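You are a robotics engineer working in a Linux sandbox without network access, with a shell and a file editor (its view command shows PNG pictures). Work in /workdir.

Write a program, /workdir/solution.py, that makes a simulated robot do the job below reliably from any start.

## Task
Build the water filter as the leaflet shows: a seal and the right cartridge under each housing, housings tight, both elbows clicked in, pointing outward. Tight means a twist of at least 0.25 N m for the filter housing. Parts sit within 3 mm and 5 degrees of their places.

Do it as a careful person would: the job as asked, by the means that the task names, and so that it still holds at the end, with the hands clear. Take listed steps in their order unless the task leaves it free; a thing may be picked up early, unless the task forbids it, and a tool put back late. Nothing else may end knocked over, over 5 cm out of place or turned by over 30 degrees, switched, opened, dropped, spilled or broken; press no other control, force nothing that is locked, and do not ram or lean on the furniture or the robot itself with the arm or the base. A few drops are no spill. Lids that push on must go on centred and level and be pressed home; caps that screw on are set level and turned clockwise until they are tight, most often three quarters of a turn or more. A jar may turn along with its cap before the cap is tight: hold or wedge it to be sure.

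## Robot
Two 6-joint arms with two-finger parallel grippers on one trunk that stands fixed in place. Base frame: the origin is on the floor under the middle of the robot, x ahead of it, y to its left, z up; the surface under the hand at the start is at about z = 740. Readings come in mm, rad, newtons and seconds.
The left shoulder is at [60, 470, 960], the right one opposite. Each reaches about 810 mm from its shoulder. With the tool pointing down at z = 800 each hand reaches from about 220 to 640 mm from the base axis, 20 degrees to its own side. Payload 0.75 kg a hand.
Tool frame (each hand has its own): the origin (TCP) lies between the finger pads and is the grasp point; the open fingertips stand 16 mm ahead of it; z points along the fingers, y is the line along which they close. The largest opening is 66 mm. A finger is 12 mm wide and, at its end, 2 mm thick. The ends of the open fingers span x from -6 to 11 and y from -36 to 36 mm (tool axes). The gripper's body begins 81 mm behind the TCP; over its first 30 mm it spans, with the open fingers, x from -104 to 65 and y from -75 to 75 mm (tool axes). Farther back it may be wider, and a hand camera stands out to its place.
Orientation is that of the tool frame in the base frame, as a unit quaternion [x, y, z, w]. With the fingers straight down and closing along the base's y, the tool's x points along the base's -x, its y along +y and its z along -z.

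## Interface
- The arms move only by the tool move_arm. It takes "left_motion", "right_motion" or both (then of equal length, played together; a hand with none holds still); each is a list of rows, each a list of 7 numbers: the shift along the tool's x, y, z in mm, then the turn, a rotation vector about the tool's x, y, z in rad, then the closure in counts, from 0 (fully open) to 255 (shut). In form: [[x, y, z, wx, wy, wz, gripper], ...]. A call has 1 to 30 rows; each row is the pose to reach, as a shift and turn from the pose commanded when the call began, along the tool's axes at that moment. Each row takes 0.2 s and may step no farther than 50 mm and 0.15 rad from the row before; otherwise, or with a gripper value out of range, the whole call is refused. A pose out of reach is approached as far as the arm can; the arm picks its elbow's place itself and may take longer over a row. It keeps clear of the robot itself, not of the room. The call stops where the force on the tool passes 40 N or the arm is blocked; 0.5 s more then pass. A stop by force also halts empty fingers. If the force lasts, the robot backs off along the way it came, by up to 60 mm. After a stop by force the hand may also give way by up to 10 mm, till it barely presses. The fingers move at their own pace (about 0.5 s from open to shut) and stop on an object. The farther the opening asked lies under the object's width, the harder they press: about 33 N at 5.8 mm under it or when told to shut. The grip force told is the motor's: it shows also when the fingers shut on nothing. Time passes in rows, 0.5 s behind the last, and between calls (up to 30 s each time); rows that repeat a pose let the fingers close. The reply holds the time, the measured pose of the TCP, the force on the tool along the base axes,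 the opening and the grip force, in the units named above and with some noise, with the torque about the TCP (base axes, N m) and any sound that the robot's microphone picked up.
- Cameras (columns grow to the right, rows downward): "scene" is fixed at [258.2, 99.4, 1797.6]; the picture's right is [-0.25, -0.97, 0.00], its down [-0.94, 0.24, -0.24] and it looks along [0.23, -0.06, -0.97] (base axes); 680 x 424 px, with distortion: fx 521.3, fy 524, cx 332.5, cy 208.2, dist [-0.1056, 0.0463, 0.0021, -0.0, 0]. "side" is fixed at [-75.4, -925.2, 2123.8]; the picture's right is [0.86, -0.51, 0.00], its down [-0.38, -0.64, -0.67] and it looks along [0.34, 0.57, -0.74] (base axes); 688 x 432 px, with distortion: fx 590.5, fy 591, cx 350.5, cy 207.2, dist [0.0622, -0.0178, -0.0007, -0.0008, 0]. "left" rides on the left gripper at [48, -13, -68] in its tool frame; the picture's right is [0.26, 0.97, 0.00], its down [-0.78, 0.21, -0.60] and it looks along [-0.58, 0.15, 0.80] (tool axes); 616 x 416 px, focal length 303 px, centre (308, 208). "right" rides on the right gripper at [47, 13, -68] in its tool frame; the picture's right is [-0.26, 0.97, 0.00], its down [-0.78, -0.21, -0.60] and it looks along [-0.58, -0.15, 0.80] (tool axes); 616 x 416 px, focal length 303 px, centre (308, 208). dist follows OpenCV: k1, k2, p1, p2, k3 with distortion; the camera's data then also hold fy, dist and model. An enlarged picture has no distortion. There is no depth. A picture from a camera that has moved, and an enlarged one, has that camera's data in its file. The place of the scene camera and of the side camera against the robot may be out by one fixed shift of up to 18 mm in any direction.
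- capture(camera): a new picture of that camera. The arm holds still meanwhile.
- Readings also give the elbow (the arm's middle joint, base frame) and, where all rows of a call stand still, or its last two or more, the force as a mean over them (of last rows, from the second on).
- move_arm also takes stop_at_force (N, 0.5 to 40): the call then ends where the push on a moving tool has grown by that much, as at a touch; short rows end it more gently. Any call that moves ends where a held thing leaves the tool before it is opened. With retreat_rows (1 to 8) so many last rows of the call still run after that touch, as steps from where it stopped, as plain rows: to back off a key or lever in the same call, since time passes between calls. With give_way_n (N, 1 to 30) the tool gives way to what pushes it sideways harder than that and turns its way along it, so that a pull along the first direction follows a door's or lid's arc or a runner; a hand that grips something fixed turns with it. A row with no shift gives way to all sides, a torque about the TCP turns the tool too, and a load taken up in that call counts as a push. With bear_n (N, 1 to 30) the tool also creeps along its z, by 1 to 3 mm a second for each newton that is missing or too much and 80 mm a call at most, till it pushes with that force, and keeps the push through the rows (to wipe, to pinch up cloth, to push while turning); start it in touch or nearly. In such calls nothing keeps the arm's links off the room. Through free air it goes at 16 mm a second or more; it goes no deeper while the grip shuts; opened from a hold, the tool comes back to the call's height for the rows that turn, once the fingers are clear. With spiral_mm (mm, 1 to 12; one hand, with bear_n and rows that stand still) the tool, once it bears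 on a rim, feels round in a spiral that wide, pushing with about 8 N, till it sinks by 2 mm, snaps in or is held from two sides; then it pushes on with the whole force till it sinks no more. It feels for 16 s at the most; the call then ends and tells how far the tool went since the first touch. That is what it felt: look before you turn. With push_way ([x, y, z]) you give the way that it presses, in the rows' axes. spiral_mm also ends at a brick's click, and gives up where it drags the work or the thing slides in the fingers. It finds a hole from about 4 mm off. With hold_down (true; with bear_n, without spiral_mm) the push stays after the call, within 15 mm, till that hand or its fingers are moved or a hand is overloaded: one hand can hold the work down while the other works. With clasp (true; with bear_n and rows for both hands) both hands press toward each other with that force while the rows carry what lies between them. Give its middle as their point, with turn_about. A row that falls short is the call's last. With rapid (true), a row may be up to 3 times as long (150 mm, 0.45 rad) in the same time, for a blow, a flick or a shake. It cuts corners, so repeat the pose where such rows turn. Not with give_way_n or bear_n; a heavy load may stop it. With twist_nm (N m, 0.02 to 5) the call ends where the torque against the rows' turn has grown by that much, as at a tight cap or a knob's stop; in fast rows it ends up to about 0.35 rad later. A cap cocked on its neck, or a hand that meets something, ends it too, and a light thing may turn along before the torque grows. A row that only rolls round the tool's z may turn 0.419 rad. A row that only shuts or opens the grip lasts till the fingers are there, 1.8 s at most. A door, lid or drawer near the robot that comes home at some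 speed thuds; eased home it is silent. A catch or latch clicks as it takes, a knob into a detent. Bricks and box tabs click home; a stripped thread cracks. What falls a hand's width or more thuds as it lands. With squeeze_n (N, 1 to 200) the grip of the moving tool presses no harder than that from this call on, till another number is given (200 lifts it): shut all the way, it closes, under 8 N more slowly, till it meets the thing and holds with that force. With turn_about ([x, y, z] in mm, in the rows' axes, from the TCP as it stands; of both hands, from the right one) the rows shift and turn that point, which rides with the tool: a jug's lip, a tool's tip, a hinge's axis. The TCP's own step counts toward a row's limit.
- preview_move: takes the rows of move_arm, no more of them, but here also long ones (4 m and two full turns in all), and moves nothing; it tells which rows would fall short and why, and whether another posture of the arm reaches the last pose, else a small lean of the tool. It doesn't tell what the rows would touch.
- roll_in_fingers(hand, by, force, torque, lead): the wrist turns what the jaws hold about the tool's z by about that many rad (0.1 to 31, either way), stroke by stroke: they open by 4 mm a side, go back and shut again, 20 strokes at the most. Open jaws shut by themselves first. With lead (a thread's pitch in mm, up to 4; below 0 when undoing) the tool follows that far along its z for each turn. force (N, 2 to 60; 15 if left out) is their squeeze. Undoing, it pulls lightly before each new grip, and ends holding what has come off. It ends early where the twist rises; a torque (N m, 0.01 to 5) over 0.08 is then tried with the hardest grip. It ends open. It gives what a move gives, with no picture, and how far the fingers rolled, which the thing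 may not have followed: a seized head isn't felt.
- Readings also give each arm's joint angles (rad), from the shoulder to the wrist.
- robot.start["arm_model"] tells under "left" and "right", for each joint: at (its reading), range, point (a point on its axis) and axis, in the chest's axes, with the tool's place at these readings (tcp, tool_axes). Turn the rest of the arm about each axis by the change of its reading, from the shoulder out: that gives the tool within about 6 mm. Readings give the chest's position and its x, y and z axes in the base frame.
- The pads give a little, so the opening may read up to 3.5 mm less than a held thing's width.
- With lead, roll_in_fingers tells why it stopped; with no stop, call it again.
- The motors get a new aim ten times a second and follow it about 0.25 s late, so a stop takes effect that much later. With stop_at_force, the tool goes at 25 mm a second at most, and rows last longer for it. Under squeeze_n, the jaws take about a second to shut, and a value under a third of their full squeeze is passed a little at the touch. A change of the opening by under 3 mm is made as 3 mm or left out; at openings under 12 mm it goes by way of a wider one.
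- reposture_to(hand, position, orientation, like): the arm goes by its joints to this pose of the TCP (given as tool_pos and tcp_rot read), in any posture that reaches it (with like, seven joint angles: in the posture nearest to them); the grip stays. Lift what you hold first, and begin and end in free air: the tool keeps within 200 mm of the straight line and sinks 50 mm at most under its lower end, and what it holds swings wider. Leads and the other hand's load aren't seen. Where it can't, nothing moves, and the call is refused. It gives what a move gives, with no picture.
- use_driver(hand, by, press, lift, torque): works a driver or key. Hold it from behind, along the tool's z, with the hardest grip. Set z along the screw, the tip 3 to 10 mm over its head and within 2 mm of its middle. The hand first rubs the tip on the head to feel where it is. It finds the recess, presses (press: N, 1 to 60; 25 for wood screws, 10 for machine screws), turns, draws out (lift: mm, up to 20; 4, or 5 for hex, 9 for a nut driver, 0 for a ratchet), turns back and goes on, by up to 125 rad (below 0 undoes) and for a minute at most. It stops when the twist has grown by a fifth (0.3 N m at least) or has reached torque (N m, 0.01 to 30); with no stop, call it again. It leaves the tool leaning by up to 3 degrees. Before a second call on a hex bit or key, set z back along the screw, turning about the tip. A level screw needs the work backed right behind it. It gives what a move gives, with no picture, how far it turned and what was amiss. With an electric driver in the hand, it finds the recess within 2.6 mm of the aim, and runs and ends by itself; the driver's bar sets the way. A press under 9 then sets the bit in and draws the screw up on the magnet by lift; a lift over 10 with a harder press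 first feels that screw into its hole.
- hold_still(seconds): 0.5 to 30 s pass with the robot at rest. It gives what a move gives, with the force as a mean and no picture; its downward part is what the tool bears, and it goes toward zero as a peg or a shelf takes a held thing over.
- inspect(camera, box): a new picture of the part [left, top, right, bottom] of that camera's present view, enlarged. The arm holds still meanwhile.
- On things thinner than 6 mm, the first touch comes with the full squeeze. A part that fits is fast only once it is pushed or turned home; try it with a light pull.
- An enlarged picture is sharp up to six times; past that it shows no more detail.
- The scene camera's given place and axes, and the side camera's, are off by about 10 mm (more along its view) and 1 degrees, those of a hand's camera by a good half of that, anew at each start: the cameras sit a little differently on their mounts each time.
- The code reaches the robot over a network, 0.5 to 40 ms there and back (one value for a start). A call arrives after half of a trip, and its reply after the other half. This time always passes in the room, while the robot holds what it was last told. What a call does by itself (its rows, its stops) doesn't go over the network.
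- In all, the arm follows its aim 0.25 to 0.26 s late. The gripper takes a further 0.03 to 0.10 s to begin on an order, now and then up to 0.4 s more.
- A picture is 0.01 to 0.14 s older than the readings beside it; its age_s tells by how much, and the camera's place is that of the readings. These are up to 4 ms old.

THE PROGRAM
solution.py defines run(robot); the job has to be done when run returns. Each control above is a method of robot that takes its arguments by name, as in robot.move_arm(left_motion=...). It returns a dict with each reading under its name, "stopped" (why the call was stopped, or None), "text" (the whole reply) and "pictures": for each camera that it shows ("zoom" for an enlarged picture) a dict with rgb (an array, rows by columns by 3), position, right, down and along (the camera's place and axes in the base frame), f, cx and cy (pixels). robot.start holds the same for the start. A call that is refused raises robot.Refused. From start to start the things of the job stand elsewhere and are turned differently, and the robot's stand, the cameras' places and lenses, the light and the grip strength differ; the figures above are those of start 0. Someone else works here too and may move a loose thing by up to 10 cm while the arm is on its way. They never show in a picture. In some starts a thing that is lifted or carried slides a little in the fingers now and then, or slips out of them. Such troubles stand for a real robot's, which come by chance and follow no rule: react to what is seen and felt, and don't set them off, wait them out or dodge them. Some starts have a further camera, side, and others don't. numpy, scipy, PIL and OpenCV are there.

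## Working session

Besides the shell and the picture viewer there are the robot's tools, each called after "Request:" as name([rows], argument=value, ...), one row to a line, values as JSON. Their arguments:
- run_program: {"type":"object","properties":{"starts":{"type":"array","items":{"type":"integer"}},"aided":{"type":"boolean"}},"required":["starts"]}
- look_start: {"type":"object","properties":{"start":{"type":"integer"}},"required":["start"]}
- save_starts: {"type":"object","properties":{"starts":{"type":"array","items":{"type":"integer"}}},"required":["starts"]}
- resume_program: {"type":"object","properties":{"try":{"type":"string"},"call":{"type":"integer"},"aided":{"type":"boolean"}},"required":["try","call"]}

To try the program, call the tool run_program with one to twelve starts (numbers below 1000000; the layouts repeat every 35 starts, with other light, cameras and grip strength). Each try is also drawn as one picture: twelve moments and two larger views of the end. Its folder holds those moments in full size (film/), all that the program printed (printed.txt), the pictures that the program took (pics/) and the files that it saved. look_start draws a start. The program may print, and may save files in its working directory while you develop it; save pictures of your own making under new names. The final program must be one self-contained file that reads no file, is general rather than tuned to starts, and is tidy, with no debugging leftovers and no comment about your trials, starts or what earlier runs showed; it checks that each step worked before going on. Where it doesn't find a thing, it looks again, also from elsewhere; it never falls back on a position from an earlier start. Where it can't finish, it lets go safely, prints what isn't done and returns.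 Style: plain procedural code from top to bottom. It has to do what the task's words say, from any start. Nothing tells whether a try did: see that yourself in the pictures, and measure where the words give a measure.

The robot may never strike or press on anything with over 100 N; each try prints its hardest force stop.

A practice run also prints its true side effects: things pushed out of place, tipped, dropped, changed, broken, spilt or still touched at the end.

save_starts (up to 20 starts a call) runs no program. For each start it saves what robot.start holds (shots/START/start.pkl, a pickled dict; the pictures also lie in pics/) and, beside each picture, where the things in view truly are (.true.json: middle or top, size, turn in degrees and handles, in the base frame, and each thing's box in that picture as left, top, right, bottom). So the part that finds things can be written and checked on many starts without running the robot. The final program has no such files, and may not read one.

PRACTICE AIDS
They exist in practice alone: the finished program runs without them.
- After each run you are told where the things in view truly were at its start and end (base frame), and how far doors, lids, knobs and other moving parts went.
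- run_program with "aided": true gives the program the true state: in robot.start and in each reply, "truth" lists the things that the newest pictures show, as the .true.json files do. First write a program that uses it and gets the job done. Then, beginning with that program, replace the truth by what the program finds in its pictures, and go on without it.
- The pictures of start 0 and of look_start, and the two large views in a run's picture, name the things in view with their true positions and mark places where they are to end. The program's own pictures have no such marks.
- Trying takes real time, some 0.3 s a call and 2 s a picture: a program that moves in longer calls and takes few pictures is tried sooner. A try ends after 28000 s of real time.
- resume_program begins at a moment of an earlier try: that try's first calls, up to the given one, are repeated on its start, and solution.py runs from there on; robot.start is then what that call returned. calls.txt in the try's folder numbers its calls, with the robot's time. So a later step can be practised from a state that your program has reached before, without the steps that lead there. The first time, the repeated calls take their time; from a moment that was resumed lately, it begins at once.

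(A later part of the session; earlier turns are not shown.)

```bash
cd /workdir && python rep.py 042
```

```text
042_start21 |seal-inl@52 |seal-mid@83 |seal-out@114 |soft-out@147 |carb-mid@189 |sedi-inl@229 |hous-out@271 via fit22:0.51 |hous-out2@301 n0.86 |hous-mid@394 n0.76 |hous-inl@506 LOWER533 [566 left hand out of reach, approached as far as arm can: row 24 (row 24: ] TRAVELFAIL SCREW_ON566 FASTEN570 |hous-inl2@577 n0.84 |redE-inl@633 via |redE-inl2@668 |blueE-out@779 study783 via |blueE-out2@817 |END c928 t1540 real 1941 waited 1613 cpu 103
042_start27 |seal-inl@41 |seal-mid@70 |seal-out@99 |soft-out@128 LOWER158 |carb-mid@191 |sedi-inl@230 |hous-out@269 via |hous-out2@297 n1.04 |hous-mid@387 n0.68 n0.75 |hous-inl@495 via fit36:0.34 fit37:0.43 study501! PICK501 |hous-inl2@506 via |hous-inl3@535 n0.75 |redE-inl@634 via |redE-inl2@664 fit47:0.00 fit48:0.12 study671! PICK671 |redE-inl3@676 |blueE-out@817 study821 via |blueE-out2@855 |END c958 t1704 real 2110 waited 1770 cpu 127
042_start28 |seal-inl@41 via |seal-inl2@74 |seal-mid@103 |seal-out@132 |soft-out@161 |carb-mid@198 |sedi-inl@240 |hous-out@277 via fit24:0.22 fit25:0.25 study283! PICK283 |hous-out2@288 via |hous-out3@321 n0.76 |hous-mid@421 n0.90 |hous-inl@525 n0.96 |redE-inl@619 via |redE-inl2@650 |blueE-out@758 |END c870 t1491 real 1811 waited 1547 cpu 86
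042_start29 |seal-inl@45 via |seal-inl2@78 |seal-mid@107 |seal-out@136 |soft-out@165 LOWER180 |carb-mid@207 |sedi-inl@246 |hous-out@287 n0.23 n0.25 n0.25 n0.23 n0.27 n0.21 n0.71 GONE board [ 518. -230. 740.] |hous-mid@452 n0.79 |hous-inl@550 n0.82 |redE-inl@644 via |redE-inl2@676 |blueE-out@767 via |blueE-out2@795 |END c891 t1558 real 1938 waited 1629 cpu 91
042_start101 |seal-inl@43 |seal-mid@72 |seal-out@101 |soft-out@130 |carb-mid@167 |sedi-inl@207 |hous-out@255 n0.73 |hous-mid@352 n0.91 |hous-inl@452 fit32:0.19 fit33:0.22 study458! PICK458 |hous-inl2@463 n0.88 |redE-inl@558 via |redE-inl2@587 |blueE-out@723 study727 via |blueE-out2@756 |END c865 t1561 real 1923 waited 1607 cpu 107
042_start112 |seal-inl@41 |seal-mid@73 |seal-out@102 |soft-out@133 |carb-mid@176 |sedi-inl@217 |hous-out@259 SET_DOWN272 put_aside284 |hous-out2@289 n0.84 [378 (right hand): arm was blocked ] TRAVELFAIL [379 right hand out of reach, approached as far as arm can: row 1 (row 1: j] [380 right hand out of reach, approached as far as arm can: row 1 (row 1: j] TRAVELFAIL |hous-mid@384 [385 right hand out of reach, approached as far as arm can: row 1 (row 1: j] TRAVELFAIL [386 right hand out of reach, approached as far as arm can: row 1 (row 1: j] [387 right hand out of reach, approached as far as arm can: row 1 (row 1: j] TRAVELFAIL [400 right hand out of reach, approached as far as arm can: row 1 (row 1: j] TRAVELFAIL [401 right hand out of reach, approached as far as arm can: row 1 (row 1: j] TRAVELFAIL [402 right hand out of reach, approached as far as arm can: row 1 (row 1: j] TRAVELFAIL fit29:0.00 LOWER403 [406 right hand out of reach, approached as far as arm can: row 1 (row 1: j] TRAVELFAIL [407 right hand out of reach, approached as far as arm can: row 1 (row 1: j] TRAVELFAIL [408 right hand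 out of reach, approached as far as arm can: row 1 (row 1: j] TRAVELFAIL fit30:0.00 LOWER409 [411 right hand out of reach, approached as far as arm can: row 1 (row 1: j] TRAVELFAIL [412 right hand out of reach, approached as far as arm can: row 1 (row 1: j] TRAVELFAIL [413 right hand out of reach, approached as far as arm can: row 1 (row 1: j] TRAVELFAIL fit31:0.00 LOWER414 [416 right hand out of reach, approached as far as arm can: row 1 (row 1: j] TRAVELFAIL [417 right hand out of reach, approached as far as arm can: row 1 (row 1: j] TRAVELFAIL [418 right hand out of reach, approached as far as arm can: row 1 (row 1: j] TRAVELFAIL fit32:0.00 fit33:0.00 fit34:0.00 [444 right hand out of reach, approached as far as arm can: row 1 (row 1: j] TRAVELFAIL SCREW_ON444 fit35:0.11 [447 right hand out of reach, approached as far as arm can: row 1 (row 1: j] TRAVELFAIL [448 right hand out of reach, approached as far as arm can: row 1 (row 1: j] [449 right hand out of reach, approached as far as arm can: row 1 (row 1: j] TRAVELFAIL FASTEN451 [453 right hand out of reach, approached as far as arm can: row 1 (row 1: j] TRAVELFAIL [454 right hand out of reach, approached as far as arm can: row 1 (row 1: j] [455 right hand out of reach, approached as far as arm can: row 1 (row 1: j] TRAVELFAIL |hous-mid2@459 [460 right hand out of reach, approached as far as arm can: row 1 (row 1: j] TRAVELFAIL SCREW_ON460 fit37:0.17 [463 right hand out of reach, approached as far as arm can: row 1 (row 1: j] TRAVELFAIL [464 right hand out of reach, approached as far as arm can: row 1 (row 1: j] [465 right hand out of reach, approached as far as arm can: row 1 (row 1: j] TRAVELFAIL FASTEN467 [469 right hand out of reach, approached as far as arm can: row 1 (row 1: j] TRAVELFAIL [470 right hand out of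 reach, approached as far as arm can: row 1 (row 1: j] [471 right hand out of reach, approached as far as arm can: row 1 (row 1: j] TRAVELFAIL |hous-mid3@475 [476 right hand out of reach, approached as far as arm can: row 1 (row 1: j] TRAVELFAIL SCREW_ON476 fit39:0.20 [479 right hand out of reach, approached as far as arm can: row 1 (row 1: j] TRAVELFAIL [480 right hand out of reach, approached as far as arm can: row 1 (row 1: j] [481 right hand out of reach, approached as far as arm can: row 1 (row 1: j] TRAVELFAIL FASTEN483 [485 right hand out of reach, approached as far as arm can: row 1 (row 1: j] TRAVELFAIL [486 right hand out of reach, approached as far as arm can: row 1 (row 1: j] [487 right hand out of reach, approached as far as arm can: row 1 (row 1: j] TRAVELFAIL |hous-mid4@491 [492 right hand out of reach, approached as far as arm can: row 1 (row 1: j] TRAVELFAIL SCREW_ON492 fit41:0.17 [495 right hand out of reach, approached as far as arm can: row 1 (row 1: j] TRAVELFAIL [496 right hand out of reach, approached as far as arm can: row 1 (row 1: j] [497 right hand out of reach, approached as far as arm can: row 1 (row 1: j] TRAVELFAIL FASTEN499 [501 right hand out of reach, approached as far as arm can: row 1 (row 1: j] TRAVELFAIL [502 right hand out of reach, approached as far as arm can: row 1 (row 1: j] [503 right hand out of reach, approached as far as arm can: row 1 (row 1: j] TRAVELFAIL |hous-inl@507 [508 right hand out of reach, approached as far as arm can: row 1 (row 1: j] TRAVELFAIL [509 right hand out of reach, approached as far as arm can: row 1 (row 1: j] [510 right hand out of reach, approached as far as arm can: row 1 (row 1: j] TRAVELFAIL [524 right hand out of reach, approached as far as arm can: row 1 (row 1: j] TRAVELFAIL [525 right hand out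 of reach, approached as far as arm can: row 1 (row 1: j] TRAVELFAIL [526 right hand out of reach, approached as far as arm can: row 1 (row 1: j] TRAVELFAIL fit44:0.00 LOWER527 [529 right hand out of reach, approached as far as arm can: row 1 (row 1: j] TRAVELFAIL [530 right hand out of reach, approached as far as arm can: row 1 (row 1: j] TRAVELFAIL [531 right hand out of reach, approached as far as arm can: row 1 (row 1: j] TRAVELFAIL fit45:0.00 LOWER532 [534 right hand out of reach, approached as far as arm can: row 1 (row 1: j] TRAVELFAIL [535 right hand out of reach, approached as far as arm can: row 1 (row 1: j] TRAVELFAIL [536 right hand out of reach, approached as far as arm can: row 1 (row 1: j] TRAVELFAIL fit46:0.00 LOWER537 [539 right hand out of reach, approached as far as arm can: row 1 (row 1: j] TRAVELFAIL [540 right hand out of reach, approached as far as arm can: row 1 (row 1: j] TRAVELFAIL [541 right hand out of reach, approached as far as arm can: row 1 (row 1: j] TRAVELFAIL fit47:0.00 fit48:0.00 fit49:0.00 [569 right hand out of reach, approached as far as arm can: row 1 (row 1: j] TRAVELFAIL [570 right hand out of reach, approached as far as arm can: row 1 (row 1: j] [571 right hand out of reach, approached as far as arm can: row 1 (row 1: j] TRAVELFAIL n0.72 [625 right hand out of reach, approached as far as arm can: row 1 (row 1: j] TRAVELFAIL [626 right hand out of reach, approached as far as arm can: row 1 (row 1: j] [627 right hand out of reach, approached as far as arm can: row 1 (row 1: j] TRAVELFAIL |hous-mid5@631 [632 right hand out of reach, approached as far as arm can: row 1 (row 1: j] TRAVELFAIL SCREW_ON632 fit51:0.20 [635 right hand out of reach, approached as far as arm can: row 1 (row 1: j] TRAVELFAIL [636 right hand out of reach, approached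 as far as arm can: row 1 (row 1: j] [637 right hand out of reach, approached as far as arm can: row 1 (row 1: j] TRAVELFAIL FASTEN639 [641 right hand out of reach, approached as far as arm can: row 1 (row 1: j] TRAVELFAIL [642 right hand out of reach, approached as far as arm can: row 1 (row 1: j] [643 right hand out of reach, approached as far as arm can: row 1 (row 1: j] TRAVELFAIL |hous-mid6@647 [648 right hand out of reach, approached as far as arm can: row 1 (row 1: j] TRAVELFAIL SCREW_ON648 fit53:0.20 [651 right hand out of reach, approached as far as arm can: row 1 (row 1: j] TRAVELFAIL [652 right hand out of reach, approached as far as arm can: row 1 (row 1: j] [653 right hand out of reach, approached as far as arm can: row 1 (row 1: j] TRAVELFAIL fit54:0.40 [657 right hand out of reach, approached as far as arm can: row 1 (row 1: j] TRAVELFAIL [658 right hand out of reach, approached as far as arm can: row 1 (row 1: j] TRAVELFAIL [659 right hand out of reach, approached as far as arm can: row 1 (row 1: j] TRAVELFAIL [660 right hand out of reach, approached as far as arm can: row 1 (row 1: j] TRAVELFAIL [661 right hand out of reach, approached as far as arm can: row 1 (row 1: j] TRAVELFAIL [662 right hand out of reach, approached as far as arm can: row 1 (row 1: j] TRAVELFAIL [663 right hand out of reach, approached as far as arm can: row 1 (row 1: j] TRAVELFAIL [664 right hand out of reach, approached as far as arm can: row 1 (row 1: j] TRAVELFAIL [665 right hand out of reach, approached as far as arm can: row 1 (row 1: j] TRAVELFAIL study665! FASTEN665 [666 right hand out of reach, approached as far as arm can: row 1 (row 1: j] TRAVELFAIL [667 right hand out of reach, approached as far as arm can: row 1 (row 1: j] [668 right hand out of reach, approached as far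 as arm can: row 1 (row 1: j] TRAVELFAIL fit55:0.06 study672! fit56:0.18 [675 right hand out of reach, approached as far as arm can: row 1 (row 1: j] TRAVELFAIL [676 right hand out of reach, approached as far as arm can: row 1 (row 1: j] [677 right hand out of reach, approached as far as arm can: row 1 (row 1: j] TRAVELFAIL fit57:0.41 [681 right hand out of reach, approached as far as arm can: row 1 (row 1: j] TRAVELFAIL [682 right hand out of reach, approached as far as arm can: row 1 (row 1: j] TRAVELFAIL [683 right hand out of reach, approached as far as arm can: row 1 (row 1: j] TRAVELFAIL [684 right hand out of reach, approached as far as arm can: row 1 (row 1: j] TRAVELFAIL [685 right hand out of reach, approached as far as arm can: row 1 (row 1: j] TRAVELFAIL [686 right hand out of reach, approached as far as arm can: row 1 (row 1: j] TRAVELFAIL [687 right hand out of reach, approached as far as arm can: row 1 (row 1: j] TRAVELFAIL [688 right hand out of reach, approached as far as arm can: row 1 (row 1: j] TRAVELFAIL [689 right hand out of reach, approached as far as arm can: row 1 (row 1: j] TRAVELFAIL study689! [690 right hand out of reach, approached as far as arm can: row 1 (row 1: j] TRAVELFAIL [691 right hand out of reach, approached as far as arm can: row 1 (row 1: j] [692 right hand out of reach, approached as far as arm can: row 1 (row 1: j] TRAVELFAIL [693 right hand out of reach, approached as far as arm can: row 1 (row 1: j] TRAVELFAIL [694 right hand out of reach, approached as far as arm can: row 1 (row 1: j] [695 right hand out of reach, approached as far as arm can: row 1 (row 1: j] TRAVELFAIL [696 right hand out of reach, approached as far as arm can: row 1 (row 1: j] TRAVELFAIL [697 right hand out of reach, approached as far as arm can: row 1 (row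 1: j] [698 right hand out of reach, approached as far as arm can: row 1 (row 1: j] TRAVELFAIL [699 right hand out of reach, approached as far as arm can: row 1 (row 1: j] TRAVELFAIL [700 right hand out of reach, approached as far as arm can: row 1 (row 1: j] [701 right hand out of reach, approached as far as arm can: row 1 (row 1: j] TRAVELFAIL look_around701 [702 right hand out of reach, approached as far as arm can: row 1 (row 1: j] TRAVELFAIL [703 right hand out of reach, approached as far as arm can: row 1 (row 1: j] [704 right hand out of reach, approached as far as arm can: row 1 (row 1: j] TRAVELFAIL MISSING:housing |hous-mid7@708 [709 right hand out of reach, approached as far as arm can: row 1 (row 1: j] TRAVELFAIL [710 right hand out of reach, approached as far as arm can: row 1 (row 1: j] TRAVELFAIL [711 right hand out of reach, approached as far as arm can: row 1 (row 1: j] TRAVELFAIL [712 right hand out of reach, approached as far as arm can: row 1 (row 1: j] TRAVELFAIL [713 right hand out of reach, approached as far as arm can: row 1 (row 1: j] TRAVELFAIL [714 right hand out of reach, approached as far as arm can: row 1 (row 1: j] TRAVELFAIL study714! fit58:0.20 [717 right hand out of reach, approached as far as arm can: row 1 (row 1: j] TRAVELFAIL [718 right hand out of reach, approached as far as arm can: row 1 (row 1: j] [719 right hand out of reach, approached as far as arm can: row 1 (row 1: j] TRAVELFAIL fit59:0.38 [723 right hand out of reach, approached as far as arm can: row 1 (row 1: j] TRAVELFAIL [724 right hand out of reach, approached as far as arm can: row 1 (row 1: j] TRAVELFAIL [725 right hand out of reach, approached as far as arm can: row 1 (row 1: j] TRAVELFAIL [726 right hand out of reach, approached as far as arm can: row 1 (row 1: j]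 TRAVELFAIL [727 right hand out of reach, approached as far as arm can: row 1 (row 1: j] TRAVELFAIL [728 right hand out of reach, approached as far as arm can: row 1 (row 1: j] TRAVELFAIL [729 right hand out of reach, approached as far as arm can: row 1 (row 1: j] TRAVELFAIL [730 right hand out of reach, approached as far as arm can: row 1 (row 1: j] TRAVELFAIL [731 right hand out of reach, approached as far as arm can: row 1 (row 1: j] TRAVELFAIL study731! [732 right hand out of reach, approached as far as arm can: row 1 (row 1: j] TRAVELFAIL [733 right hand out of reach, approached as far as arm can: row 1 (row 1: j] [734 right hand out of reach, approached as far as arm can: row 1 (row 1: j] TRAVELFAIL [735 right hand out of reach, approached as far as arm can: row 1 (row 1: j] TRAVELFAIL [736 right hand out of reach, approached as far as arm can: row 1 (row 1: j] [737 right hand out of reach, approached as far as arm can: row 1 (row 1: j] TRAVELFAIL [738 right hand out of reach, approached as far as arm can: row 1 (row 1: j] TRAVELFAIL [739 right hand out of reach, approached as far as arm can: row 1 (ro< truncated 2967 characters >roached as far as arm can: row 1 (row 1: j] TRAVELFAIL [783 right hand out of reach, approached as far as arm can: row 1 (row 1: j] TRAVELFAIL [784 right hand out of reach, approached as far as arm can: row 1 (row 1: j] [785 right hand out of reach, approached as far as arm can: row 1 (row 1: j] TRAVELFAIL look_around785 [786 right hand out of reach, approached as far as arm can: row 1 (row 1: j] TRAVELFAIL [787 right hand out of reach, approached as far as arm can: row 1 (row 1: j] [788 right hand out of reach, approached as far as arm can: row 1 (row 1: j] TRAVELFAIL MISSING:housing |hous-mid9@792 [793 right hand out of reach, approached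 as far as arm can: row 1 (row 1: j] TRAVELFAIL [794 right hand out of reach, approached as far as arm can: row 1 (row 1: j] TRAVELFAIL [795 right hand out of reach, approached as far as arm can: row 1 (row 1: j] TRAVELFAIL [796 right hand out of reach, approached as far as arm can: row 1 (row 1: j] TRAVELFAIL [797 right hand out of reach, approached as far as arm can: row 1 (row 1: j] TRAVELFAIL [798 right hand out of reach, approached as far as arm can: row 1 (row 1: j] TRAVELFAIL study798! fit62:0.16 [801 right hand out of reach, approached as far as arm can: row 1 (row 1: j] TRAVELFAIL [802 right hand out of reach, approached as far as arm can: row 1 (row 1: j] [803 right hand out of reach, approached as far as arm can: row 1 (row 1: j] TRAVELFAIL fit63:0.39 [807 right hand out of reach, approached as far as arm can: row 1 (row 1: j] TRAVELFAIL [808 right hand out of reach, approached as far as arm can: row 1 (row 1: j] TRAVELFAIL [809 right hand out of reach, approached as far as arm can: row 1 (row 1: j] TRAVELFAIL [810 right hand out of reach, approached as far as arm can: row 1 (row 1: j] TRAVELFAIL [811 right hand out of reach, approached as far as arm can: row 1 (row 1: j] TRAVELFAIL [812 right hand out of reach, approached as far as arm can: row 1 (row 1: j] TRAVELFAIL [813 right hand out of reach, approached as far as arm can: row 1 (row 1: j] TRAVELFAIL [814 right hand out of reach, approached as far as arm can: row 1 (row 1: j] TRAVELFAIL [815 right hand out of reach, approached as far as arm can: row 1 (row 1: j] TRAVELFAIL study815! [816 right hand out of reach, approached as far as arm can: row 1 (row 1: j] TRAVELFAIL [817 right hand out of reach, approached as far as arm can: row 1 (row 1: j] [818 right hand out of reach, approached as far as arm can: row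 1 (row 1: j] TRAVELFAIL [819 right hand out of reach, approached as far as arm can: row 1 (row 1: j] TRAVELFAIL [820 right hand out of reach, approached as far as arm can: row 1 (row 1: j] [821 right hand out of reach, approached as far as arm can: row 1 (row 1: j] TRAVELFAIL [822 right hand out of reach, approached as far as arm can: row 1 (row 1: j] TRAVELFAIL [823 right hand out of reach, approached as far as arm can: row 1 (row 1: j] [824 right hand out of reach, approached as far as arm can: row 1 (row 1: j] TRAVELFAIL [825 right hand out of reach, approached as far as arm can: row 1 (row 1: j] TRAVELFAIL [826 right hand out of reach, approached as far as arm can: row 1 (row 1: j] [827 right hand out of reach, approached as far as arm can: row 1 (row 1: j] TRAVELFAIL look_around827 [828 right hand out of reach, approached as far as arm can: row 1 (row 1: j] TRAVELFAIL [829 right hand out of reach, approached as far as arm can: row 1 (row 1: j] [830 right hand out of reach, approached as far as arm can: row 1 (row 1: j] TRAVELFAIL MISSING:housing |hous-mid10@834 [835 right hand out of reach, approached as far as arm can: row 1 (row 1: j] TRAVELFAIL [836 right hand out of reach, approached as far as arm can: row 1 (row 1: j] TRAVELFAIL [837 right hand out of reach, approached as far as arm can: row 1 (row 1: j] TRAVELFAIL [838 right hand out of reach, approached as far as arm can: row 1 (row 1: j] TRAVELFAIL [839 right hand out of reach, approached as far as arm can: row 1 (row 1: j] TRAVELFAIL [840 right hand out of reach, approached as far as arm can: row 1 (row 1: j] TRAVELFAIL study840! fit64:0.16 [843 right hand out of reach, approached as far as arm can: row 1 (row 1: j] TRAVELFAIL [844 right hand out of reach, approached as far as arm can: row 1 (row 1: j] [845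 right hand out of reach, approached as far as arm can: row 1 (row 1: j] TRAVELFAIL fit65:0.46 [849 right hand out of reach, approached as far as arm can: row 1 (row 1: j] TRAVELFAIL [850 right hand out of reach, approached as far as arm can: row 1 (row 1: j] TRAVELFAIL [851 right hand out of reach, approached as far as arm can: row 1 (row 1: j] TRAVELFAIL [852 right hand out of reach, approached as far as arm can: row 1 (row 1: j] TRAVELFAIL [853 right hand out of reach, approached as far as arm can: row 1 (row 1: j] TRAVELFAIL [854 right hand out of reach, approached as far as arm can: row 1 (row 1: j] TRAVELFAIL [855 right hand out of reach, approached as far as arm can: row 1 (row 1: j] TRAVELFAIL [856 right hand out of reach, approached as far as arm can: row 1 (row 1: j] TRAVELFAIL [857 right hand out of reach, approached as far as arm can: row 1 (row 1: j] TRAVELFAIL study857! [858 right hand out of reach, approached as far as arm can: row 1 (row 1: j] TRAVELFAIL [859 right hand out of reach, approached as far as arm can: row 1 (row 1: j] [860 right hand out of reach, approached as far as arm can: row 1 (row 1: j] TRAVELFAIL [861 right hand out of reach, approached as far as arm can: row 1 (row 1: j] TRAVELFAIL [862 right hand out of reach, approached as far as arm can: row 1 (row 1: j] [863 right hand out of reach, approached as far as arm can: row 1 (row 1: j] TRAVELFAIL [864 right hand out of reach, approached as far as arm can: row 1 (row 1: j] TRAVELFAIL [865 right hand out of reach, approached as far as arm can: row 1 (row 1: j] [866 right hand out of reach, approached as far as arm can: row 1 (row 1: j] TRAVELFAIL [867 right hand out of reach, approached as far as arm can: row 1 (row 1: j] TRAVELFAIL [868 right hand out of reach, approached as far as arm can: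 row 1 (row 1: j] [869 right hand out of reach, approached as far as arm can: row 1 (row 1: j] TRAVELFAIL look_around869 [870 right hand out of reach, approached as far as arm can: row 1 (row 1: j] TRAVELFAIL [871 right hand out of reach, approached as far as arm can: row 1 (row 1: j] [872 right hand out of reach, approached as far as arm can: row 1 (row 1: j] TRAVELFAIL MISSING:housing |hous-mid11@876 [877 right hand out of reach, approached as far as arm can: row 1 (row 1: j] TRAVELFAIL [878 right hand out of reach, approached as far as arm can: row 1 (row 1: j] TRAVELFAIL [879 right hand out of reach, approached as far as arm can: row 1 (row 1: j] TRAVELFAIL [880 right hand out of reach, approached as far as arm can: row 1 (row 1: j] TRAVELFAIL [881 right hand out of reach, approached as far as arm can: row 1 (row 1: j] TRAVELFAIL [882 right hand out of reach, approached as far as arm can: row 1 (row 1: j] TRAVELFAIL study882! fit66:0.15 [885 right hand out of reach, approached as far as arm can: row 1 (row 1: j] TRAVELFAIL [886 right hand out of reach, approached as far as arm can: row 1 (row 1: j] [887 right hand out of reach, approached as far as arm can: row 1 (row 1: j] TRAVELFAIL fit67:0.40 [891 right hand out of reach, approached as far as arm can: row 1 (row 1: j] TRAVELFAIL [892 right hand out of reach, approached as far as arm can: row 1 (row 1: j] TRAVELFAIL [893 right hand out of reach, approached as far as arm can: row 1 (row 1: j] TRAVELFAIL [894 right hand out of reach, approached as far as arm can: row 1 (row 1: j] TRAVELFAIL [895 right hand out of reach, approached as far as arm can: row 1 (row 1: j] TRAVELFAIL [896 right hand out of reach, approached as far as arm can: row 1 (row 1: j] TRAVELFAIL [897 right hand out of reach, approached as far as arm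 can: row 1 (row 1: j] TRAVELFAIL [898 right hand out of reach, approached as far as arm can: row 1 (row 1: j] TRAVELFAIL [899 right hand out of reach, approached as far as arm can: row 1 (row 1: j] TRAVELFAIL study899! [900 right hand out of reach, approached as far as arm can: row 1 (row 1: j] TRAVELFAIL [901 right hand out of reach, approached as far as arm can: row 1 (row 1: j] [902 right hand out of reach, approached as far as arm can: row 1 (row 1: j] TRAVELFAIL [903 right hand out of reach, approached as far as arm can: row 1 (row 1: j] TRAVELFAIL [904 right hand out of reach, approached as far as arm can: row 1 (row 1: j] [905 right hand out of reach, approached as far as arm can: row 1 (row 1: j] TRAVELFAIL [906 right hand out of reach, approached as far as arm can: row 1 (row 1: j] TRAVELFAIL [907 right hand out of reach, approached as far as arm can: row 1 (row 1: j] [908 right hand out of reach, approached as far as arm can: row 1 (row 1: j] TRAVELFAIL [909 right hand out of reach, approached as far as arm can: row 1 (row 1: j] TRAVELFAIL [910 right hand out of reach, approached as far as arm can: row 1 (row 1: j] [911 right hand out of reach, approached as far as arm can: row 1 (row 1: j] TRAVELFAIL look_around911 [912 right hand out of reach, approached as far as arm can: row 1 (row 1: j] TRAVELFAIL [913 right hand out of reach, approached as far as arm can: row 1 (row 1: j] [914 right hand out of reach, approached as far as arm can: row 1 (row 1: j] TRAVELFAIL MISSING:housing |hous-mid12@918 [919 right hand out of reach, approached as far as arm can: row 1 (row 1: j] TRAVELFAIL [920 right hand out of reach, approached as far as arm can: row 1 (row 1: j] TRAVELFAIL [921 right hand out of reach, approached as far as arm can: row 1 (row 1: j] TRAVELFAIL [922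 right hand out of reach, approached as far as arm can: row 1 (row 1: j] TRAVELFAIL [923 right hand out of reach, approached as far as arm can: row 1 (row 1: j] TRAVELFAIL [924 right hand out of reach, approached as far as arm can: row 1 (row 1: j] TRAVELFAIL study924! fit68:0.19 [927 right hand out of reach, approached as far as arm can: row 1 (row 1: j] TRAVELFAIL [928 right hand out of reach, approached as far as arm can: row 1 (row 1: j] [929 right hand out of reach, approached as far as arm can: row 1 (row 1: j] TRAVELFAIL fit69:0.40 [933 right hand out of reach, approached as far as arm can: row 1 (row 1: j] TRAVELFAIL [934 right hand out of reach, approached as far as arm can: row 1 (row 1: j] TRAVELFAIL [935 right hand out of reach, approached as far as arm can: row 1 (row 1: j] TRAVELFAIL [936 right hand out of reach, approached as far as arm can: row 1 (row 1: j] TRAVELFAIL [937 right hand out of reach, approached as far as arm can: row 1 (row 1: j] TRAVELFAIL [938 right hand out of reach, approached as far as arm can: row 1 (row 1: j] TRAVELFAIL [939 right hand out of reach, approached as far as arm can: row 1 (row 1: j] TRAVELFAIL [940 right hand out of reach, approached as far as arm can: row 1 (row 1: j] TRAVELFAIL [941 right hand out of reach, approached as far as arm can: row 1 (row 1: j] TRAVELFAIL study941! [942 right hand out of reach, approached as far as arm can: row 1 (row 1: j] TRAVELFAIL [943 right hand out of reach, approached as far as arm can: row 1 (row 1: j] [944 right hand out of reach, approached as far as arm can: row 1 (row 1: j] TRAVELFAIL [945 right hand out of reach, approached as far as arm can: row 1 (row 1: j] TRAVELFAIL [946 right hand out of reach, approached as far as arm can: row 1 (row 1: j] [947 right hand out of reach, approached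 as far as arm can: row 1 (row 1: j] TRAVELFAIL [948 right hand out of reach, approached as far as arm can: row 1 (row 1: j] TRAVELFAIL [949 right hand out of reach, approached as far as arm can: row 1 (row 1: j] [950 right hand out of reach, approached as far as arm can: row 1 (row 1: j] TRAVELFAIL [951 right hand out of reach, approached as far as arm can: row 1 (row 1: j] TRAVELFAIL [952 right hand out of reach, approached as far as arm can: row 1 (row 1: j] [953 right hand out of reach, approached as far as arm can: row 1 (row 1: j] TRAVELFAIL look_around953 [954 right hand out of reach, approached as far as arm can: row 1 (row 1: j] TRAVELFAIL [955 right hand out of reach, approached as far as arm can: row 1 (row 1: j] [956 right hand out of reach, approached as far as arm can: row 1 (row 1: j] TRAVELFAIL MISSING:housing |END c960 t1417 real 1770 waited 1428 cpu 126
042_start123 |seal-inl@39 |seal-mid@69 |seal-out@98 |soft-out@127 |carb-mid@167 |sedi-inl@205 |hous-out@249 via |hous-out2@283 n0.77 [365 (right hand): force on tool passed its limit at 40 N  ] [366 (right hand): force on tool passed its limit at 46 N  ] TRAVELFAIL |hous-mid@373 n0.93 |hous-inl@466 n0.79 |redE-inl@566 study570 via |redE-inl2@598 |blueE-out@703 |END c800 t1409 real 1806 waited 1499 cpu 92
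042_start134 |seal-inl@43 via SET_DOWN56 SET_DOWN56 SET_DOWN56 put_aside59 GONE seal [ 491. -140. 798.] |seal-inl2@64 via |seal-inl3@92 |seal-mid@121 |seal-out@150 |soft-out@179 |carb-mid@222 |sedi-inl@259 |hous-out@299 LOWER323 LOWER335 n0.25 n0.26 n0.25 n0.24 n0.24 n0.27 n0.73 GONE board [ 519. -229. 739.] |hous-mid@487 n0.79 |hous-inl@588 n0.87 |redE-inl@684 via |redE-inl2@713 |blueE-out@803 via |blueE-out2@831 |END c924 t1603 real 1961 waited 1661 cpu 88
042_start145 |seal-inl@39 |seal-mid@68 |seal-out@97 |soft-out@127 |carb-mid@165 |sedi-inl@204 |hous-out@246 via fit22:0.37 study252 PICK252 |hous-out2@257 via fit24:0.53 fit25:0.51 |hous-out3@290 n0.76 |hous-mid@381 n0.72 |hous-inl@483 n0.84 |redE-inl@582 via |redE-inl2@611 |blueE-out@718 via |blueE-out2@748 |END c857 t1497 real 1861 waited 1553 cpu 100
042_start156 |seal-inl@42 |seal-mid@72 |seal-out@101 |soft-out@131 |carb-mid@170 |sedi-inl@209 |hous-out@251 via |hous-out2@285 n0.96 |hous-mid@379 [434 (left hand): held thing left tool ] n0.24 n0.57 n0.59 |hous-inl@504 n0.60 n0.62 |redE-inl@612 via fit39:0.00 fit40:0.00 study619! PICK619 |redE-inl2@624 via |redE-inl3@652 |blueE-out@763 LOWER792 |END c884 t1533 real 1906 waited 1591 cpu 101
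042_start167 |seal-inl@41 |seal-mid@72 |seal-out@103 |soft-out@134 |carb-mid@178 |sedi-inl@218 |hous-out@260 via fit22:0.51 |hous-out2@290 n0.80 |hous-mid@386 n0.87 |hous-inl@487 via fit34:0.10 fit35:0.25 study493! PICK493 |hous-inl2@500 via fit36:0.27 study506 PICK506 |hous-inl3@513 via fit38:0.45 |hous-inl4@544 SCREW_ON659 FASTEN661 |hous-inl5@668 n0.13 SCREW_ON756 FASTEN758 |hous-inl6@765 SCREW_ON837 FASTEN839 |hous-inl7@846 SCREW_ON918 FASTEN920 |hous-inl8@927 SCREW_ON999 FASTEN1001 |hous-inl9@1008 SCREW_ON1081 FASTEN1083 |hous-inl10@1090 SCREW_ON1162 FASTEN1164 |hous-inl11@1171 SCREW_ON1243 FASTEN1245 |hous-inl12@1252 n0.22 SCREW_ON1340 FASTEN1342 |END c1349 t3688 real 4689 waited 4342 cpu 123
042_start178 |seal-inl@43 |seal-mid@72 |seal-out@101 |soft-out@130 |carb-mid@177 |sedi-inl@218 |hous-out@255 n0.71 |hous-mid@351 n0.76 |hous-inl@449 n0.84 |redE-inl@545 via |redE-inl2@574 [628 left hand out of reach, approached as far as arm can: row 1 (row 1: jo] |blueE-out@678 |END c798 t1447 real 1759 waited 1491 cpu 81
```

```bash
cd /workdir && cat src/80_handling.py src/85_housings.py
```

```text
# ---------------------------------------------------------------- close looks

def fit_near(view, kind, poses, moves, prior, covariance):
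    """Fit of a thing in a close view, begun from the best of the poses after the best of the moves.

    What the thing's apparent size says of its distance is believed only in part.
    """
    ray = apply(prior, kind.middle) - view.T[:3, 3]
    pixels_per_mm = view.f[0] / norm(ray)
    start = best_start(view, kind.model, poses, moves, round(max(0.8, 0.7 * pixels_per_mm), 1))
    spreads = max(1.1, 0.45 * pixels_per_mm) * np.array([4, 3, 2, 1.5, 1.2, 1, 1])
    depth = np.r_[0.012 * ray, 0, 0, 0]
    loose = covariance + np.outer(depth, depth)
    fit = fit_pose([view], kind.model, start, loose, spreads, prior)
    fit.T = moved(prior, covariance @ np.linalg.solve(loose, difference(fit.T, prior)))
    return fit


def fit_loose(view, kind, poses, moves, prior, covariance):
    """The same; where that explains little, a long thing is also sought farther along its own axis."""
    fits = [fit_near(view, kind, poses, moves, prior, covariance)]
    if kind in LONG and fits[0].share < 0.75:
        for slide in pose(np.outer([-36, -18, 18, 36], UP)):
            fit = fit_near(view, kind, [T @ slide for T in poses], moves, prior @ slide,
                           covariance + doubt(prior, prior, 8 * UP, 0))
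            if fit.share > max(0.7, fits[0].share + 0.2):
                fits.append(fit)
    return max(fits, key=lambda fit: fit.share * fit.count)


def is_good(fit):
    return fit.share > 0.5 and fit.count > 25


def hex_turns(kind, poses):
    """The poses, for a housing with its six-sided head turned in all the ways that look different."""
    return [T @ pose(R=spin(2, a)) for T in poses for a in fan(3 if kind is HOUSING else 1, np.pi / 3)]


def look_at_board(job, view):
    """Corrects the parts board's pose by what a close view shows of it."""
    board = job.fixtures[2]
    if board.T is not None:
        spreads = view.f[0] / norm(view.T[:3, 3] - board.T[:3, 3]) * np.array([6, 5, 4, 3, 2, 1.2, 0.8]) + 0.5
        fit = fit_pose([view], BOARD.model, board.T, doubt(board.T, board.T, [6, 6, 0.3], [1e-3, 1e-3, 0.03]), spreads)
        if is_good(fit):
            board.T = fit.T


def look_at(job, arm, thing):
    """Measures with the hand's camera where a thing rests; tells whether it is about where and as it was thought."""
    view = masked(job, hand_view(job, arm), [thing])
    look_at_board(job, view)
    kind, T = thing.kind, thing.T
    if kind in ELBOWS and not thing.studied:
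        T = laid_flat(kind, T, job.fixtures)
    poses = [turned(T, spin(2, a), middle(thing)) for a in ((0,) if lean(T) < 0.5 else (-0.2, -0.1, 0, 0.1, 0.2))]
    shallow = 1 + unit(middle(thing) - view.T[:3, 3])[2]
    covariance = rest_doubt(kind, T, 4 if kind in ELBOWS else 10) + doubt(T, np.eye(4), [0, 0, 5 * shallow], 0)
    fit = fit_loose(view, kind, hex_turns(kind, poses), pose(grid((14, 14, 0), 2)), T, covariance)
    found = is_good(fit) and (thing.studied or fit.share > 0.7 or kind in LONG)
    if found:
        thing.former, thing.T = thing.T, fit.T
    return found or thing.studied and kind is HOUSING and fit.share > 0.25


def look_out(job, arm, target, thing, postures=(), afresh=False, steep=False):
    """Takes a free hand to where it has a clear view of the target; tells whether it got there.

    It keeps out of the way of the other arm, also in the postures that this is yet to take.
    """
    other = other_arm(job, arm)
    q = viewpoints(job, arm, target, (200, 260, 330, 420), (0.1, 0.4, 0.7), 30, 0.15)
    for posture in postures:
        q = q[apart(*arm_spheres(arm, q), other, posture) > 45] if len(q) else q
    if not len(q):
        return False
    rays = (forward(arm.stand, q) @ arm.mount)[:, :3, 3] - target
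    points = target + unit(rays)[:, None] * np.linspace(35, norm(rays), 24).T[..., None]
    bare = Record(**{**vars(other), "held": None})
    free = np.minimum(clearance(obstacles(job, [thing]), points, table=False), apart(points, 0, bare, joints(other)))
    across = np.abs(unit(rays) @ tool(other)[:3, 1]) if other.held else 1
    as_now = np.maximum(unit(rays) @ unit((tool(arm) @ arm.mount)[:3, 3] - target) - 0.8, 0) / 0.2
    slope = 10 * (0.93 - unit(rays)[:, 2]) if steep else 2 * (unit(rays)[:, 2] - 0.6)
    cost = (3 * np.maximum(1 - free / 25, 0) + 2 * (1 - across) + norm(rays) / 200 + 2.5 * afresh * as_now
            + 0.15 * np.abs(q - joints(arm)).max(1) + np.maximum(slope, 0))
    return any(travel(job, arm, posture) for posture in q[np.argsort(cost)[:3]])


def close_view(job, arm, points, but):
    """An enlarged view of these points by a hand's camera, set right by what it shows of the manifold."""
    whole = as_view(job.robot.start["pictures"][arm.hand], tool(arm) @ arm.mount)
    u, size = project(whole, points), np.array(whole.rgb.shape[1::-1])
    half = size / 2 * np.clip(((np.ptp(u, axis=0) + 40) / size).max(), 0.25, 1)
    centre = np.clip((u.min(0) + u.max(0)) / 2, half, size - half)
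    view = masked(job, enlarge(job, arm.hand, np.r_[centre - half, centre + half], whole.T), but)
    T = job.manifold.T
    hidden = view.hidden.copy()
    for thing in but:
        hide_behind(view, thing.T, thing.kind.model.pieces)
    spreads = view.f[0] / whole.f[0] * np.array([3, 2, 1.5, 1, 0.8]) + 0.5
    fit = fit_pose([view], MANIFOLD, T, doubt(T, view.T, 0.5, 0.004), spreads)
    if fit.share > 0.45 and fit.count > 25:
        view.T = T @ inv(fit.T) @ view.T
    view.hidden = hidden
    return view


def study(job, thing, centre):
    """Looks from two sides for a thing that may lie anyhow near the centre; tells whether it is there."""
    kind = thing.kind
    arm = min(job.arms.values(), key=lambda arm: norm(shoulder(arm) - centre))
    park(job, other_arm(job, arm))
    size = norm(surface_points(kind) - kind.middle).max() + 20
    thing.T, views = None, []
    for k in range(2):
        if look_out(job, arm, centre, thing, afresh=k > 0, steep=k == 0):
            views.append(close_view(job, arm, centre + size * np.vstack([np.eye(3), -np.eye(3)]), []))
            look_at_board(job, views[-1])
    fit = fit_anyhow(views, kind, centre) if len(views) == 2 else None
    thing.studied = fit is not None and fit.share > 0.6 and fit.count > 80 and room_for(job, thing, fit.T) > -8
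    if thing.studied:
        thing.T = fit.T
    else:
        thing.not_at.append(centre)
    return thing.studied


def look_at_load(job, arm, goal):
    """Measures how the held thing sits in the fingers, with the camera of the hand that watches."""
    thing, T = arm.held, tool(arm)
    prior = thing.T = T @ arm.hold
    if goal.watcher is arm:
        view = masked(job, hand_view(job, arm), [thing])
    else:
        points = np.vstack([apply(prior, surface_points(thing.kind)), goal.T[:3, 3]])
        view = close_view(job, goal.watcher, points, [thing])
    pinch = T @ pose(arm.grasp.contact)
    poses = [turned(prior, rot(a * T[:3, 1]), pinch[:3, 3]) for a in (0, -0.08, 0.08, -0.2, 0.2, -0.4, 0.4)]
    covariance = doubt(prior, pinch, [4, 0.7, 4], [0.02, 0.15, 0.02])
    covariance += doubt(prior, prior, 0, [0, 0, 0.3 * (thing.kind is HOUSING)])
    fit = fit_loose(view, thing.kind, poses, pose(grid((10, 0, 10), 2) @ T[:3, :3].T), prior, covariance)
    if is_good(fit):
        arm.hold = inv(T) @ fit.T
    return is_good(fit)


def is_at(part, seat):
    """Whether the part is on this seat, though perhaps not home yet."""
    return (part.T is not None and lean(part.T) < 0.12 and norm(part.T[:2, 3] - seat[:2, 3]) < 5
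            and abs(part.T[2, 3] - seat[2, 3]) < 14)


def is_home(part, seat):
    error = difference(part.T, seat)
    return norm(error[:2]) < 2.8 and error[2] < 2.2 and lean(part.T) < 0.06


def fit_at_seat(view, kind, seat):
    """Fit of a part that was put on its seat, and may have stayed higher up or askew."""
    if kind in ELBOWS:
        hide_behind(view, seat, [lathe((11.5, -16), (11.5, 1))])
        poses = [seat @ pose([0, 0, 2], spin(2, a)) for a in fan(36)]
        start = best_start(view, kind.model, poses, pose(grid((3, 3, 3), 1.5)), 2.0)
        prior = unspun(poses[0], start)
        return fit_near(view, kind, [start], np.eye(4)[None], prior, doubt(prior, prior, 1.5, [0.03, 0.03, 0.3]))
    if kind is SEAL:
        hide_behind(view, seat, [lathe((23, 0), (23, BOSS - 2), (21.5, BOSS)), lathe((6, BOSS), (5, SPIGOT))])
    covariance = doubt(seat, seat, [1.5, 1.5, 5], [0.05, 0.05, 0.3] if kind is SEAL else [0.015, 0.015, 0.3])
    return fit_near(view, kind, hex_turns(kind, [seat]), pose(grid((2, 2, 8), 2) + [0, 0, 6]), seat, covariance)


def boss_is_bare(view, seat):
    """Whether the view shows nothing dark on top of the boss that a seal is to lie round."""
    points = apply(seat, np.vstack([circle(radius, BOSS, 48) for radius in (10, 13, 16, 19, 21)]))
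    u = project(view, points)
    shown = sample(view.hidden, u) > apply(inv(view.T), points)[:, 2]
    darkness = sample(channel(view, "black"), u)[shown]
    return shown.mean() > 0.7 and np.sum(darkness > np.median(darkness) + 0.65) < 3


def sight_on_seat(view, part, seat):
    """Takes the part's pose from a view of its seat; tells whether it shows clearly, an elbow not end on."""
    if part.kind is SEAL and not boss_is_bare(view, seat):
        return False
    fit = fit_at_seat(view, part.kind, seat)
    end_on = part.kind in ELBOWS and abs(unit(view.T[:3, 3] - apply(fit.T, part.kind.middle)) @ fit.T[:3, 0]) > 0.68
    clear = is_good(fit) and not end_on and fit.share > (0.8 if part.kind is SEAL else 0.6)
    if clear:
        part.T = fit.T
    return clear


def look_at_seat(job, part, seat):
    """Looks how a part sits on its seat; tells whether it is there or close by.

    Where the first view is unclear or shows the part amiss, it looks from other sides.
    """
    points = apply(seat, surface_points(part.kind))
    arms = sorted(job.arms.values(), key=lambda arm: norm(tool(arm)[:3, 3] - seat[:3, 3]))
    part.T = seat
    for k, arm in enumerate([arms[0], arms[0], arms[1]]):
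        if k:
            park(job, other_arm(job, arm))
        if (look_out(job, arm, points.mean(0), part, afresh=k > 0, steep=part.kind in ELBOWS)
                and sight_on_seat(close_view(job, arm, points, [part]), part, seat)
                and (k > 0 or part.kind in ELBOWS or is_home(part, seat))):
            return True
    return study(job, part, middle(part))


# ---------------------------------------------------------------- picking up and putting down

def holds(arm):
    return max(arm.grasp.width - 6, 1.5) < arm.width < arm.grasp.width + 4


def back_off(job, arm):
    trace(job, arm, [tool(arm) @ pose([0, 0, -d]) for d in (0.3 * BACK, BACK)], 0.4)


def lift(job, arm, height):
    """Raises the tool straight up."""
    trace(job, arm, [shifted(tool(arm), z * UP) for z in np.linspace(0, height, int(height / 20) + 2)[1:]], 0.3)


def come_before(job, arm, stance):
    """Brings the open hand to where it can go straight in to the stance; tells whether it got there."""
    park(job, other_arm(job, arm))
    if arm.width < OPEN - 2:
        set_opening(job, arm, OPEN)
    return stance is not None and travel(job, arm, inverse(arm.stand, stance @ pose([0, 0, -BACK])))


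def take_hold(job, arm, thing, grasp, stance):
    """Goes in to the stance and shuts the fingers; tells whether they hold the thing."""
    arm.grasp, arm.closure = grasp, closure_for(opening_for(grasp.width))
    short = glide(job, arm, stance @ pose([0, 0, -0.8 * BACK]), stance, stall=9, tolerance=1.5)
    if short < (3.5 if thing.kind is SEAL else 6.5):
        set_opening(job, arm, 0, squeeze_n=200)
        if holds(arm):
            arm.held, arm.hold = thing, inv(tool(arm)) @ thing.T
            thing.former, thing.studied = None, False
            arm.hold[1, 3] -= apply(inv(tool(arm)) @ stance, grasp.contact)[1]
            return True
    let_go(job, arm)
    return False


def let_go(job, arm):
    """Opens the fingers and backs off. A thing that has slipped out of them counts as lost."""
    if arm.held:
        arm.held.T = tool(arm) @ arm.hold if holds(arm) else None
    set_opening(job, arm, opening_for(arm.grasp.width))
    arm.held = None
    back_off(job, arm)
    set_opening(job, arm, OPEN)


def pick(job, thing, leg):
    """Takes a thing up with the leg's grasp; tells whether the hand holds it."""
    arm, grasp, before = leg.arm, leg.grasp, above_table(thing)
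    stance = best_stance(job, arm, thing, before, grasp.T, grasp.width, 35, np.zeros(1 if thing.kind in ELBOWS else 72))
    if not come_before(job, arm, stance):
        return False
    if not look_at(job, arm, thing):
        study(job, thing, middle(thing))
        return False
    found = (thing.T if thing.kind in ELBOWS else unspun(thing.T, before)) @ inv(before) @ stance
    if norm(difference(found, stance) * np.repeat([1, 50], 3)) > 14:
        return False
    if not take_hold(job, arm, thing, grasp, found):
        study(job, thing, middle(thing))
        return False
    lift(job, arm, 35)
    return True


def lower(job, arm, goal, stance):
    """Brings the held thing down by the goal's stages, watched where they say so; tells whether it got there."""
    levelled = tool(arm)
    for k, (high, low) in enumerate(zip(goal.stages, goal.stages[1:])):
        if k < goal.looks and not look_at_load(job, arm, goal) and goal.wary:
            return False
        load = levelled @ arm.hold
        level_enough = k > 0 and norm(load[:3, 2] - goal.T[:3, 2]) < 0.012
        levelled = (pose(goal.T[:3, 3], load[:3, :3]) if level_enough else unspun(goal.T, load)) @ inv(arm.hold)
        if not holds(arm) or norm(difference(levelled, stance) * np.repeat([1, 100], 3)) > 20:
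            return False
        step = 16 if high - low > 50 else 7 if high - low > 16 else 4
        over = low + glide(job, arm, shifted(levelled, high * UP), shifted(levelled, low * UP), step, max(step, 6),
                           np.inf if low == goal.stages[-1] else 0.6)
        if over > low + 7:
            break
    return over < goal.slack and holds(arm)


def set_down(job, arm, goal):
    """Brings the held thing down on the goal, in a few tries; tells whether it is there."""
    thing, top = arm.held, goal.stages[0]
    for k in range(5 if goal.final else 1):
        stance = best_stance(job, arm, thing, goal.T, inv(arm.hold), arm.grasp.width, top, goal.turn_cost(72))
        if stance is None or not holds(arm):
            return False
        if not travel(job, arm, inverse(arm.stand, shifted(stance, top * UP))):
            park(job, other_arm(job, arm))
            continue
        goal.watcher, goal.wary = arm if thing.kind is SEAL and k == 0 else other_arm(job, arm), k < 3
        if goal.looks and goal.watcher is not arm:
            look_out(job, goal.watcher, goal.T[:3, 3] + 0.6 * top * UP, thing, [inverse(arm.stand, stance)], k > 0)
        if lower(job, arm, goal, stance):
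            return True
        sunk = goal.T[2, 3] + top - (tool(arm) @ arm.hold)[2, 3]
        if sunk > 6 and holds(arm):
            lift(job, arm, sunk)
    return False


def put_aside(job, arm):
    """Gets rid of the held thing by putting it down on a free part of the table."""
    thing = arm.held
    park(job, other_arm(job, arm))
    for T in stopovers(job, thing):
        if not holds(arm) or set_down(job, arm, table_goal(thing, T)):
            break
    let_go(job, arm)


# ---------------------------------------------------------------- screwing a housing on

THREAD_START, THREAD_END = 11.0, 4.0    # height of the housing's rim over the manifold's top
LEAD = 2.3                              # how far it sinks in one turn
NOTCH = np.radians(6)                   # step of a stroke
STIFF, TIGHT, AMPLE = 0.36, 0.47, 0.7   # twists in N m as read; the joints' friction makes up some 0.18 of them


def cone(job, arm, housing, T, turns):
    """The postures of tool pose T turned about the housing's axis, and the room that each has to spare."""
    centre = pose(housing.T[:3, 3])
    poses = centre @ pose(R=spin(2, turns)) @ inv(centre) @ T
    q = inverse(arm.stand, poses)
    blocks = obstacles(job, [housing])
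    room = np.minimum(clearance(blocks, apply(poses, finger_points(OPEN))), clearance(blocks, *arm_balls(arm, q)) - 3)
    return q, np.minimum(room - 3, 100 * (slack(q) - 0.1))


def plan_stroke(job, housing):
    """The arm, and the tool pose with which the longest clockwise stroke begins; the stroke's length."""
    best = (-np.inf, None)
    turns = -NOTCH * np.arange(90)
    for arm in job.arms.values():
        for tilt in np.radians([10, 15, 20, 25, 30, 40]):
            for roll in ROLLS:
                T = pose(housing.T[:3, 3]) @ make_grasp([0, 0, 110], tool_axes(tilt, 0, roll), [PAD, 0, 5], 0, 0).T
                q, spare = cone(job, arm, housing, T, turns)
                for k in np.flatnonzero(spare[:60] > 0):
                    count = min(run_length(spare[k:]), 25)
                    merit = count - 6 * tilt + 0.3 * min(spare[k:k + count].min(), 12) - 4 * np.ptp(q[k:k + count, 3])
                    if merit > best[0] and count > 3:
                        best = (merit, (arm, turned(T, spin(2, turns[k]), housing.T[:3, 3]), count))
    return best[1]


def stroke(job, arm, housing, count):
    """Turns the gripped housing clockwise by up to so many notches; returns the turn and whether it got stiff."""
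    start = tool(arm)
    q, spare = cone(job, arm, housing, shifted(start, -2.5 * UP), -NOTCH * np.arange(1, count))
    count = run_length(spare + 4)
    stiff = count > 0 and (follow(job, arm, q[:count], twist_nm=0.23) or arm.wrench[5] > STIFF)
    return max(wrap(heading(start[:3, 1]) - heading(tool(arm)[:3, 1])), 0), stiff


def nip_up(job, arm, housing):
    """Turns the gripped housing on in small steps till the twist is ample; returns the greatest twist."""
    most = 0.0
    for q in cone(job, arm, housing, tool(arm), -np.radians(1.5) * np.arange(1, 8))[0]:
        halted = follow(job, arm, [q], rest=2)
        most = max(most, arm.wrench[5])
        if halted or most > AMPLE:
            break
    ease(job, arm)
    return most


def screw_on(job, housing):
    """Screws a housing that stands on its thread down by strokes; tells whether it got tight.

    The strokes use a light grip that slips rather than strain the thread; the last bit takes the full grip.
    """
    found = plan_stroke(job, housing)
    if found is None:
        return False
    arm, start, count = found
    if not come_before(job, arm, start):
        return False
    glide(job, arm, start @ pose([0, 0, -0.8 * BACK]), start, 12, 8, 1.5)
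    gone, stiff, tight, twists = 0.0, False, False, []
    while gone < 12 * np.pi and len(twists) < 8:
        set_opening(job, arm, 0, squeeze_n=200 if stiff else 24)
        if not 48 < arm.width < 60:
            break
        if stiff:
            twists.append(nip_up(job, arm, housing))
            turn, stiff = 0.1, twists[-1] > STIFF
            tight = twists[-1] > AMPLE or len(twists) > 1 and min(twists[-2:]) > TIGHT
        else:
            turn, stiff = stroke(job, arm, housing, count)
        if tight:
            break
        set_opening(job, arm, OPEN)
        gone += max(turn, 0.3)
        start = shifted(start, -turn / (2 * np.pi) * LEAD * UP * (gone < 6 * np.pi))
        follow(job, arm, cone(job, arm, housing, start, -np.linspace(turn, 0, int(turn / 0.25) + 2))[0][1:])
    set_opening(job, arm, OPEN)
    back_off(job, arm)
    return tight
```

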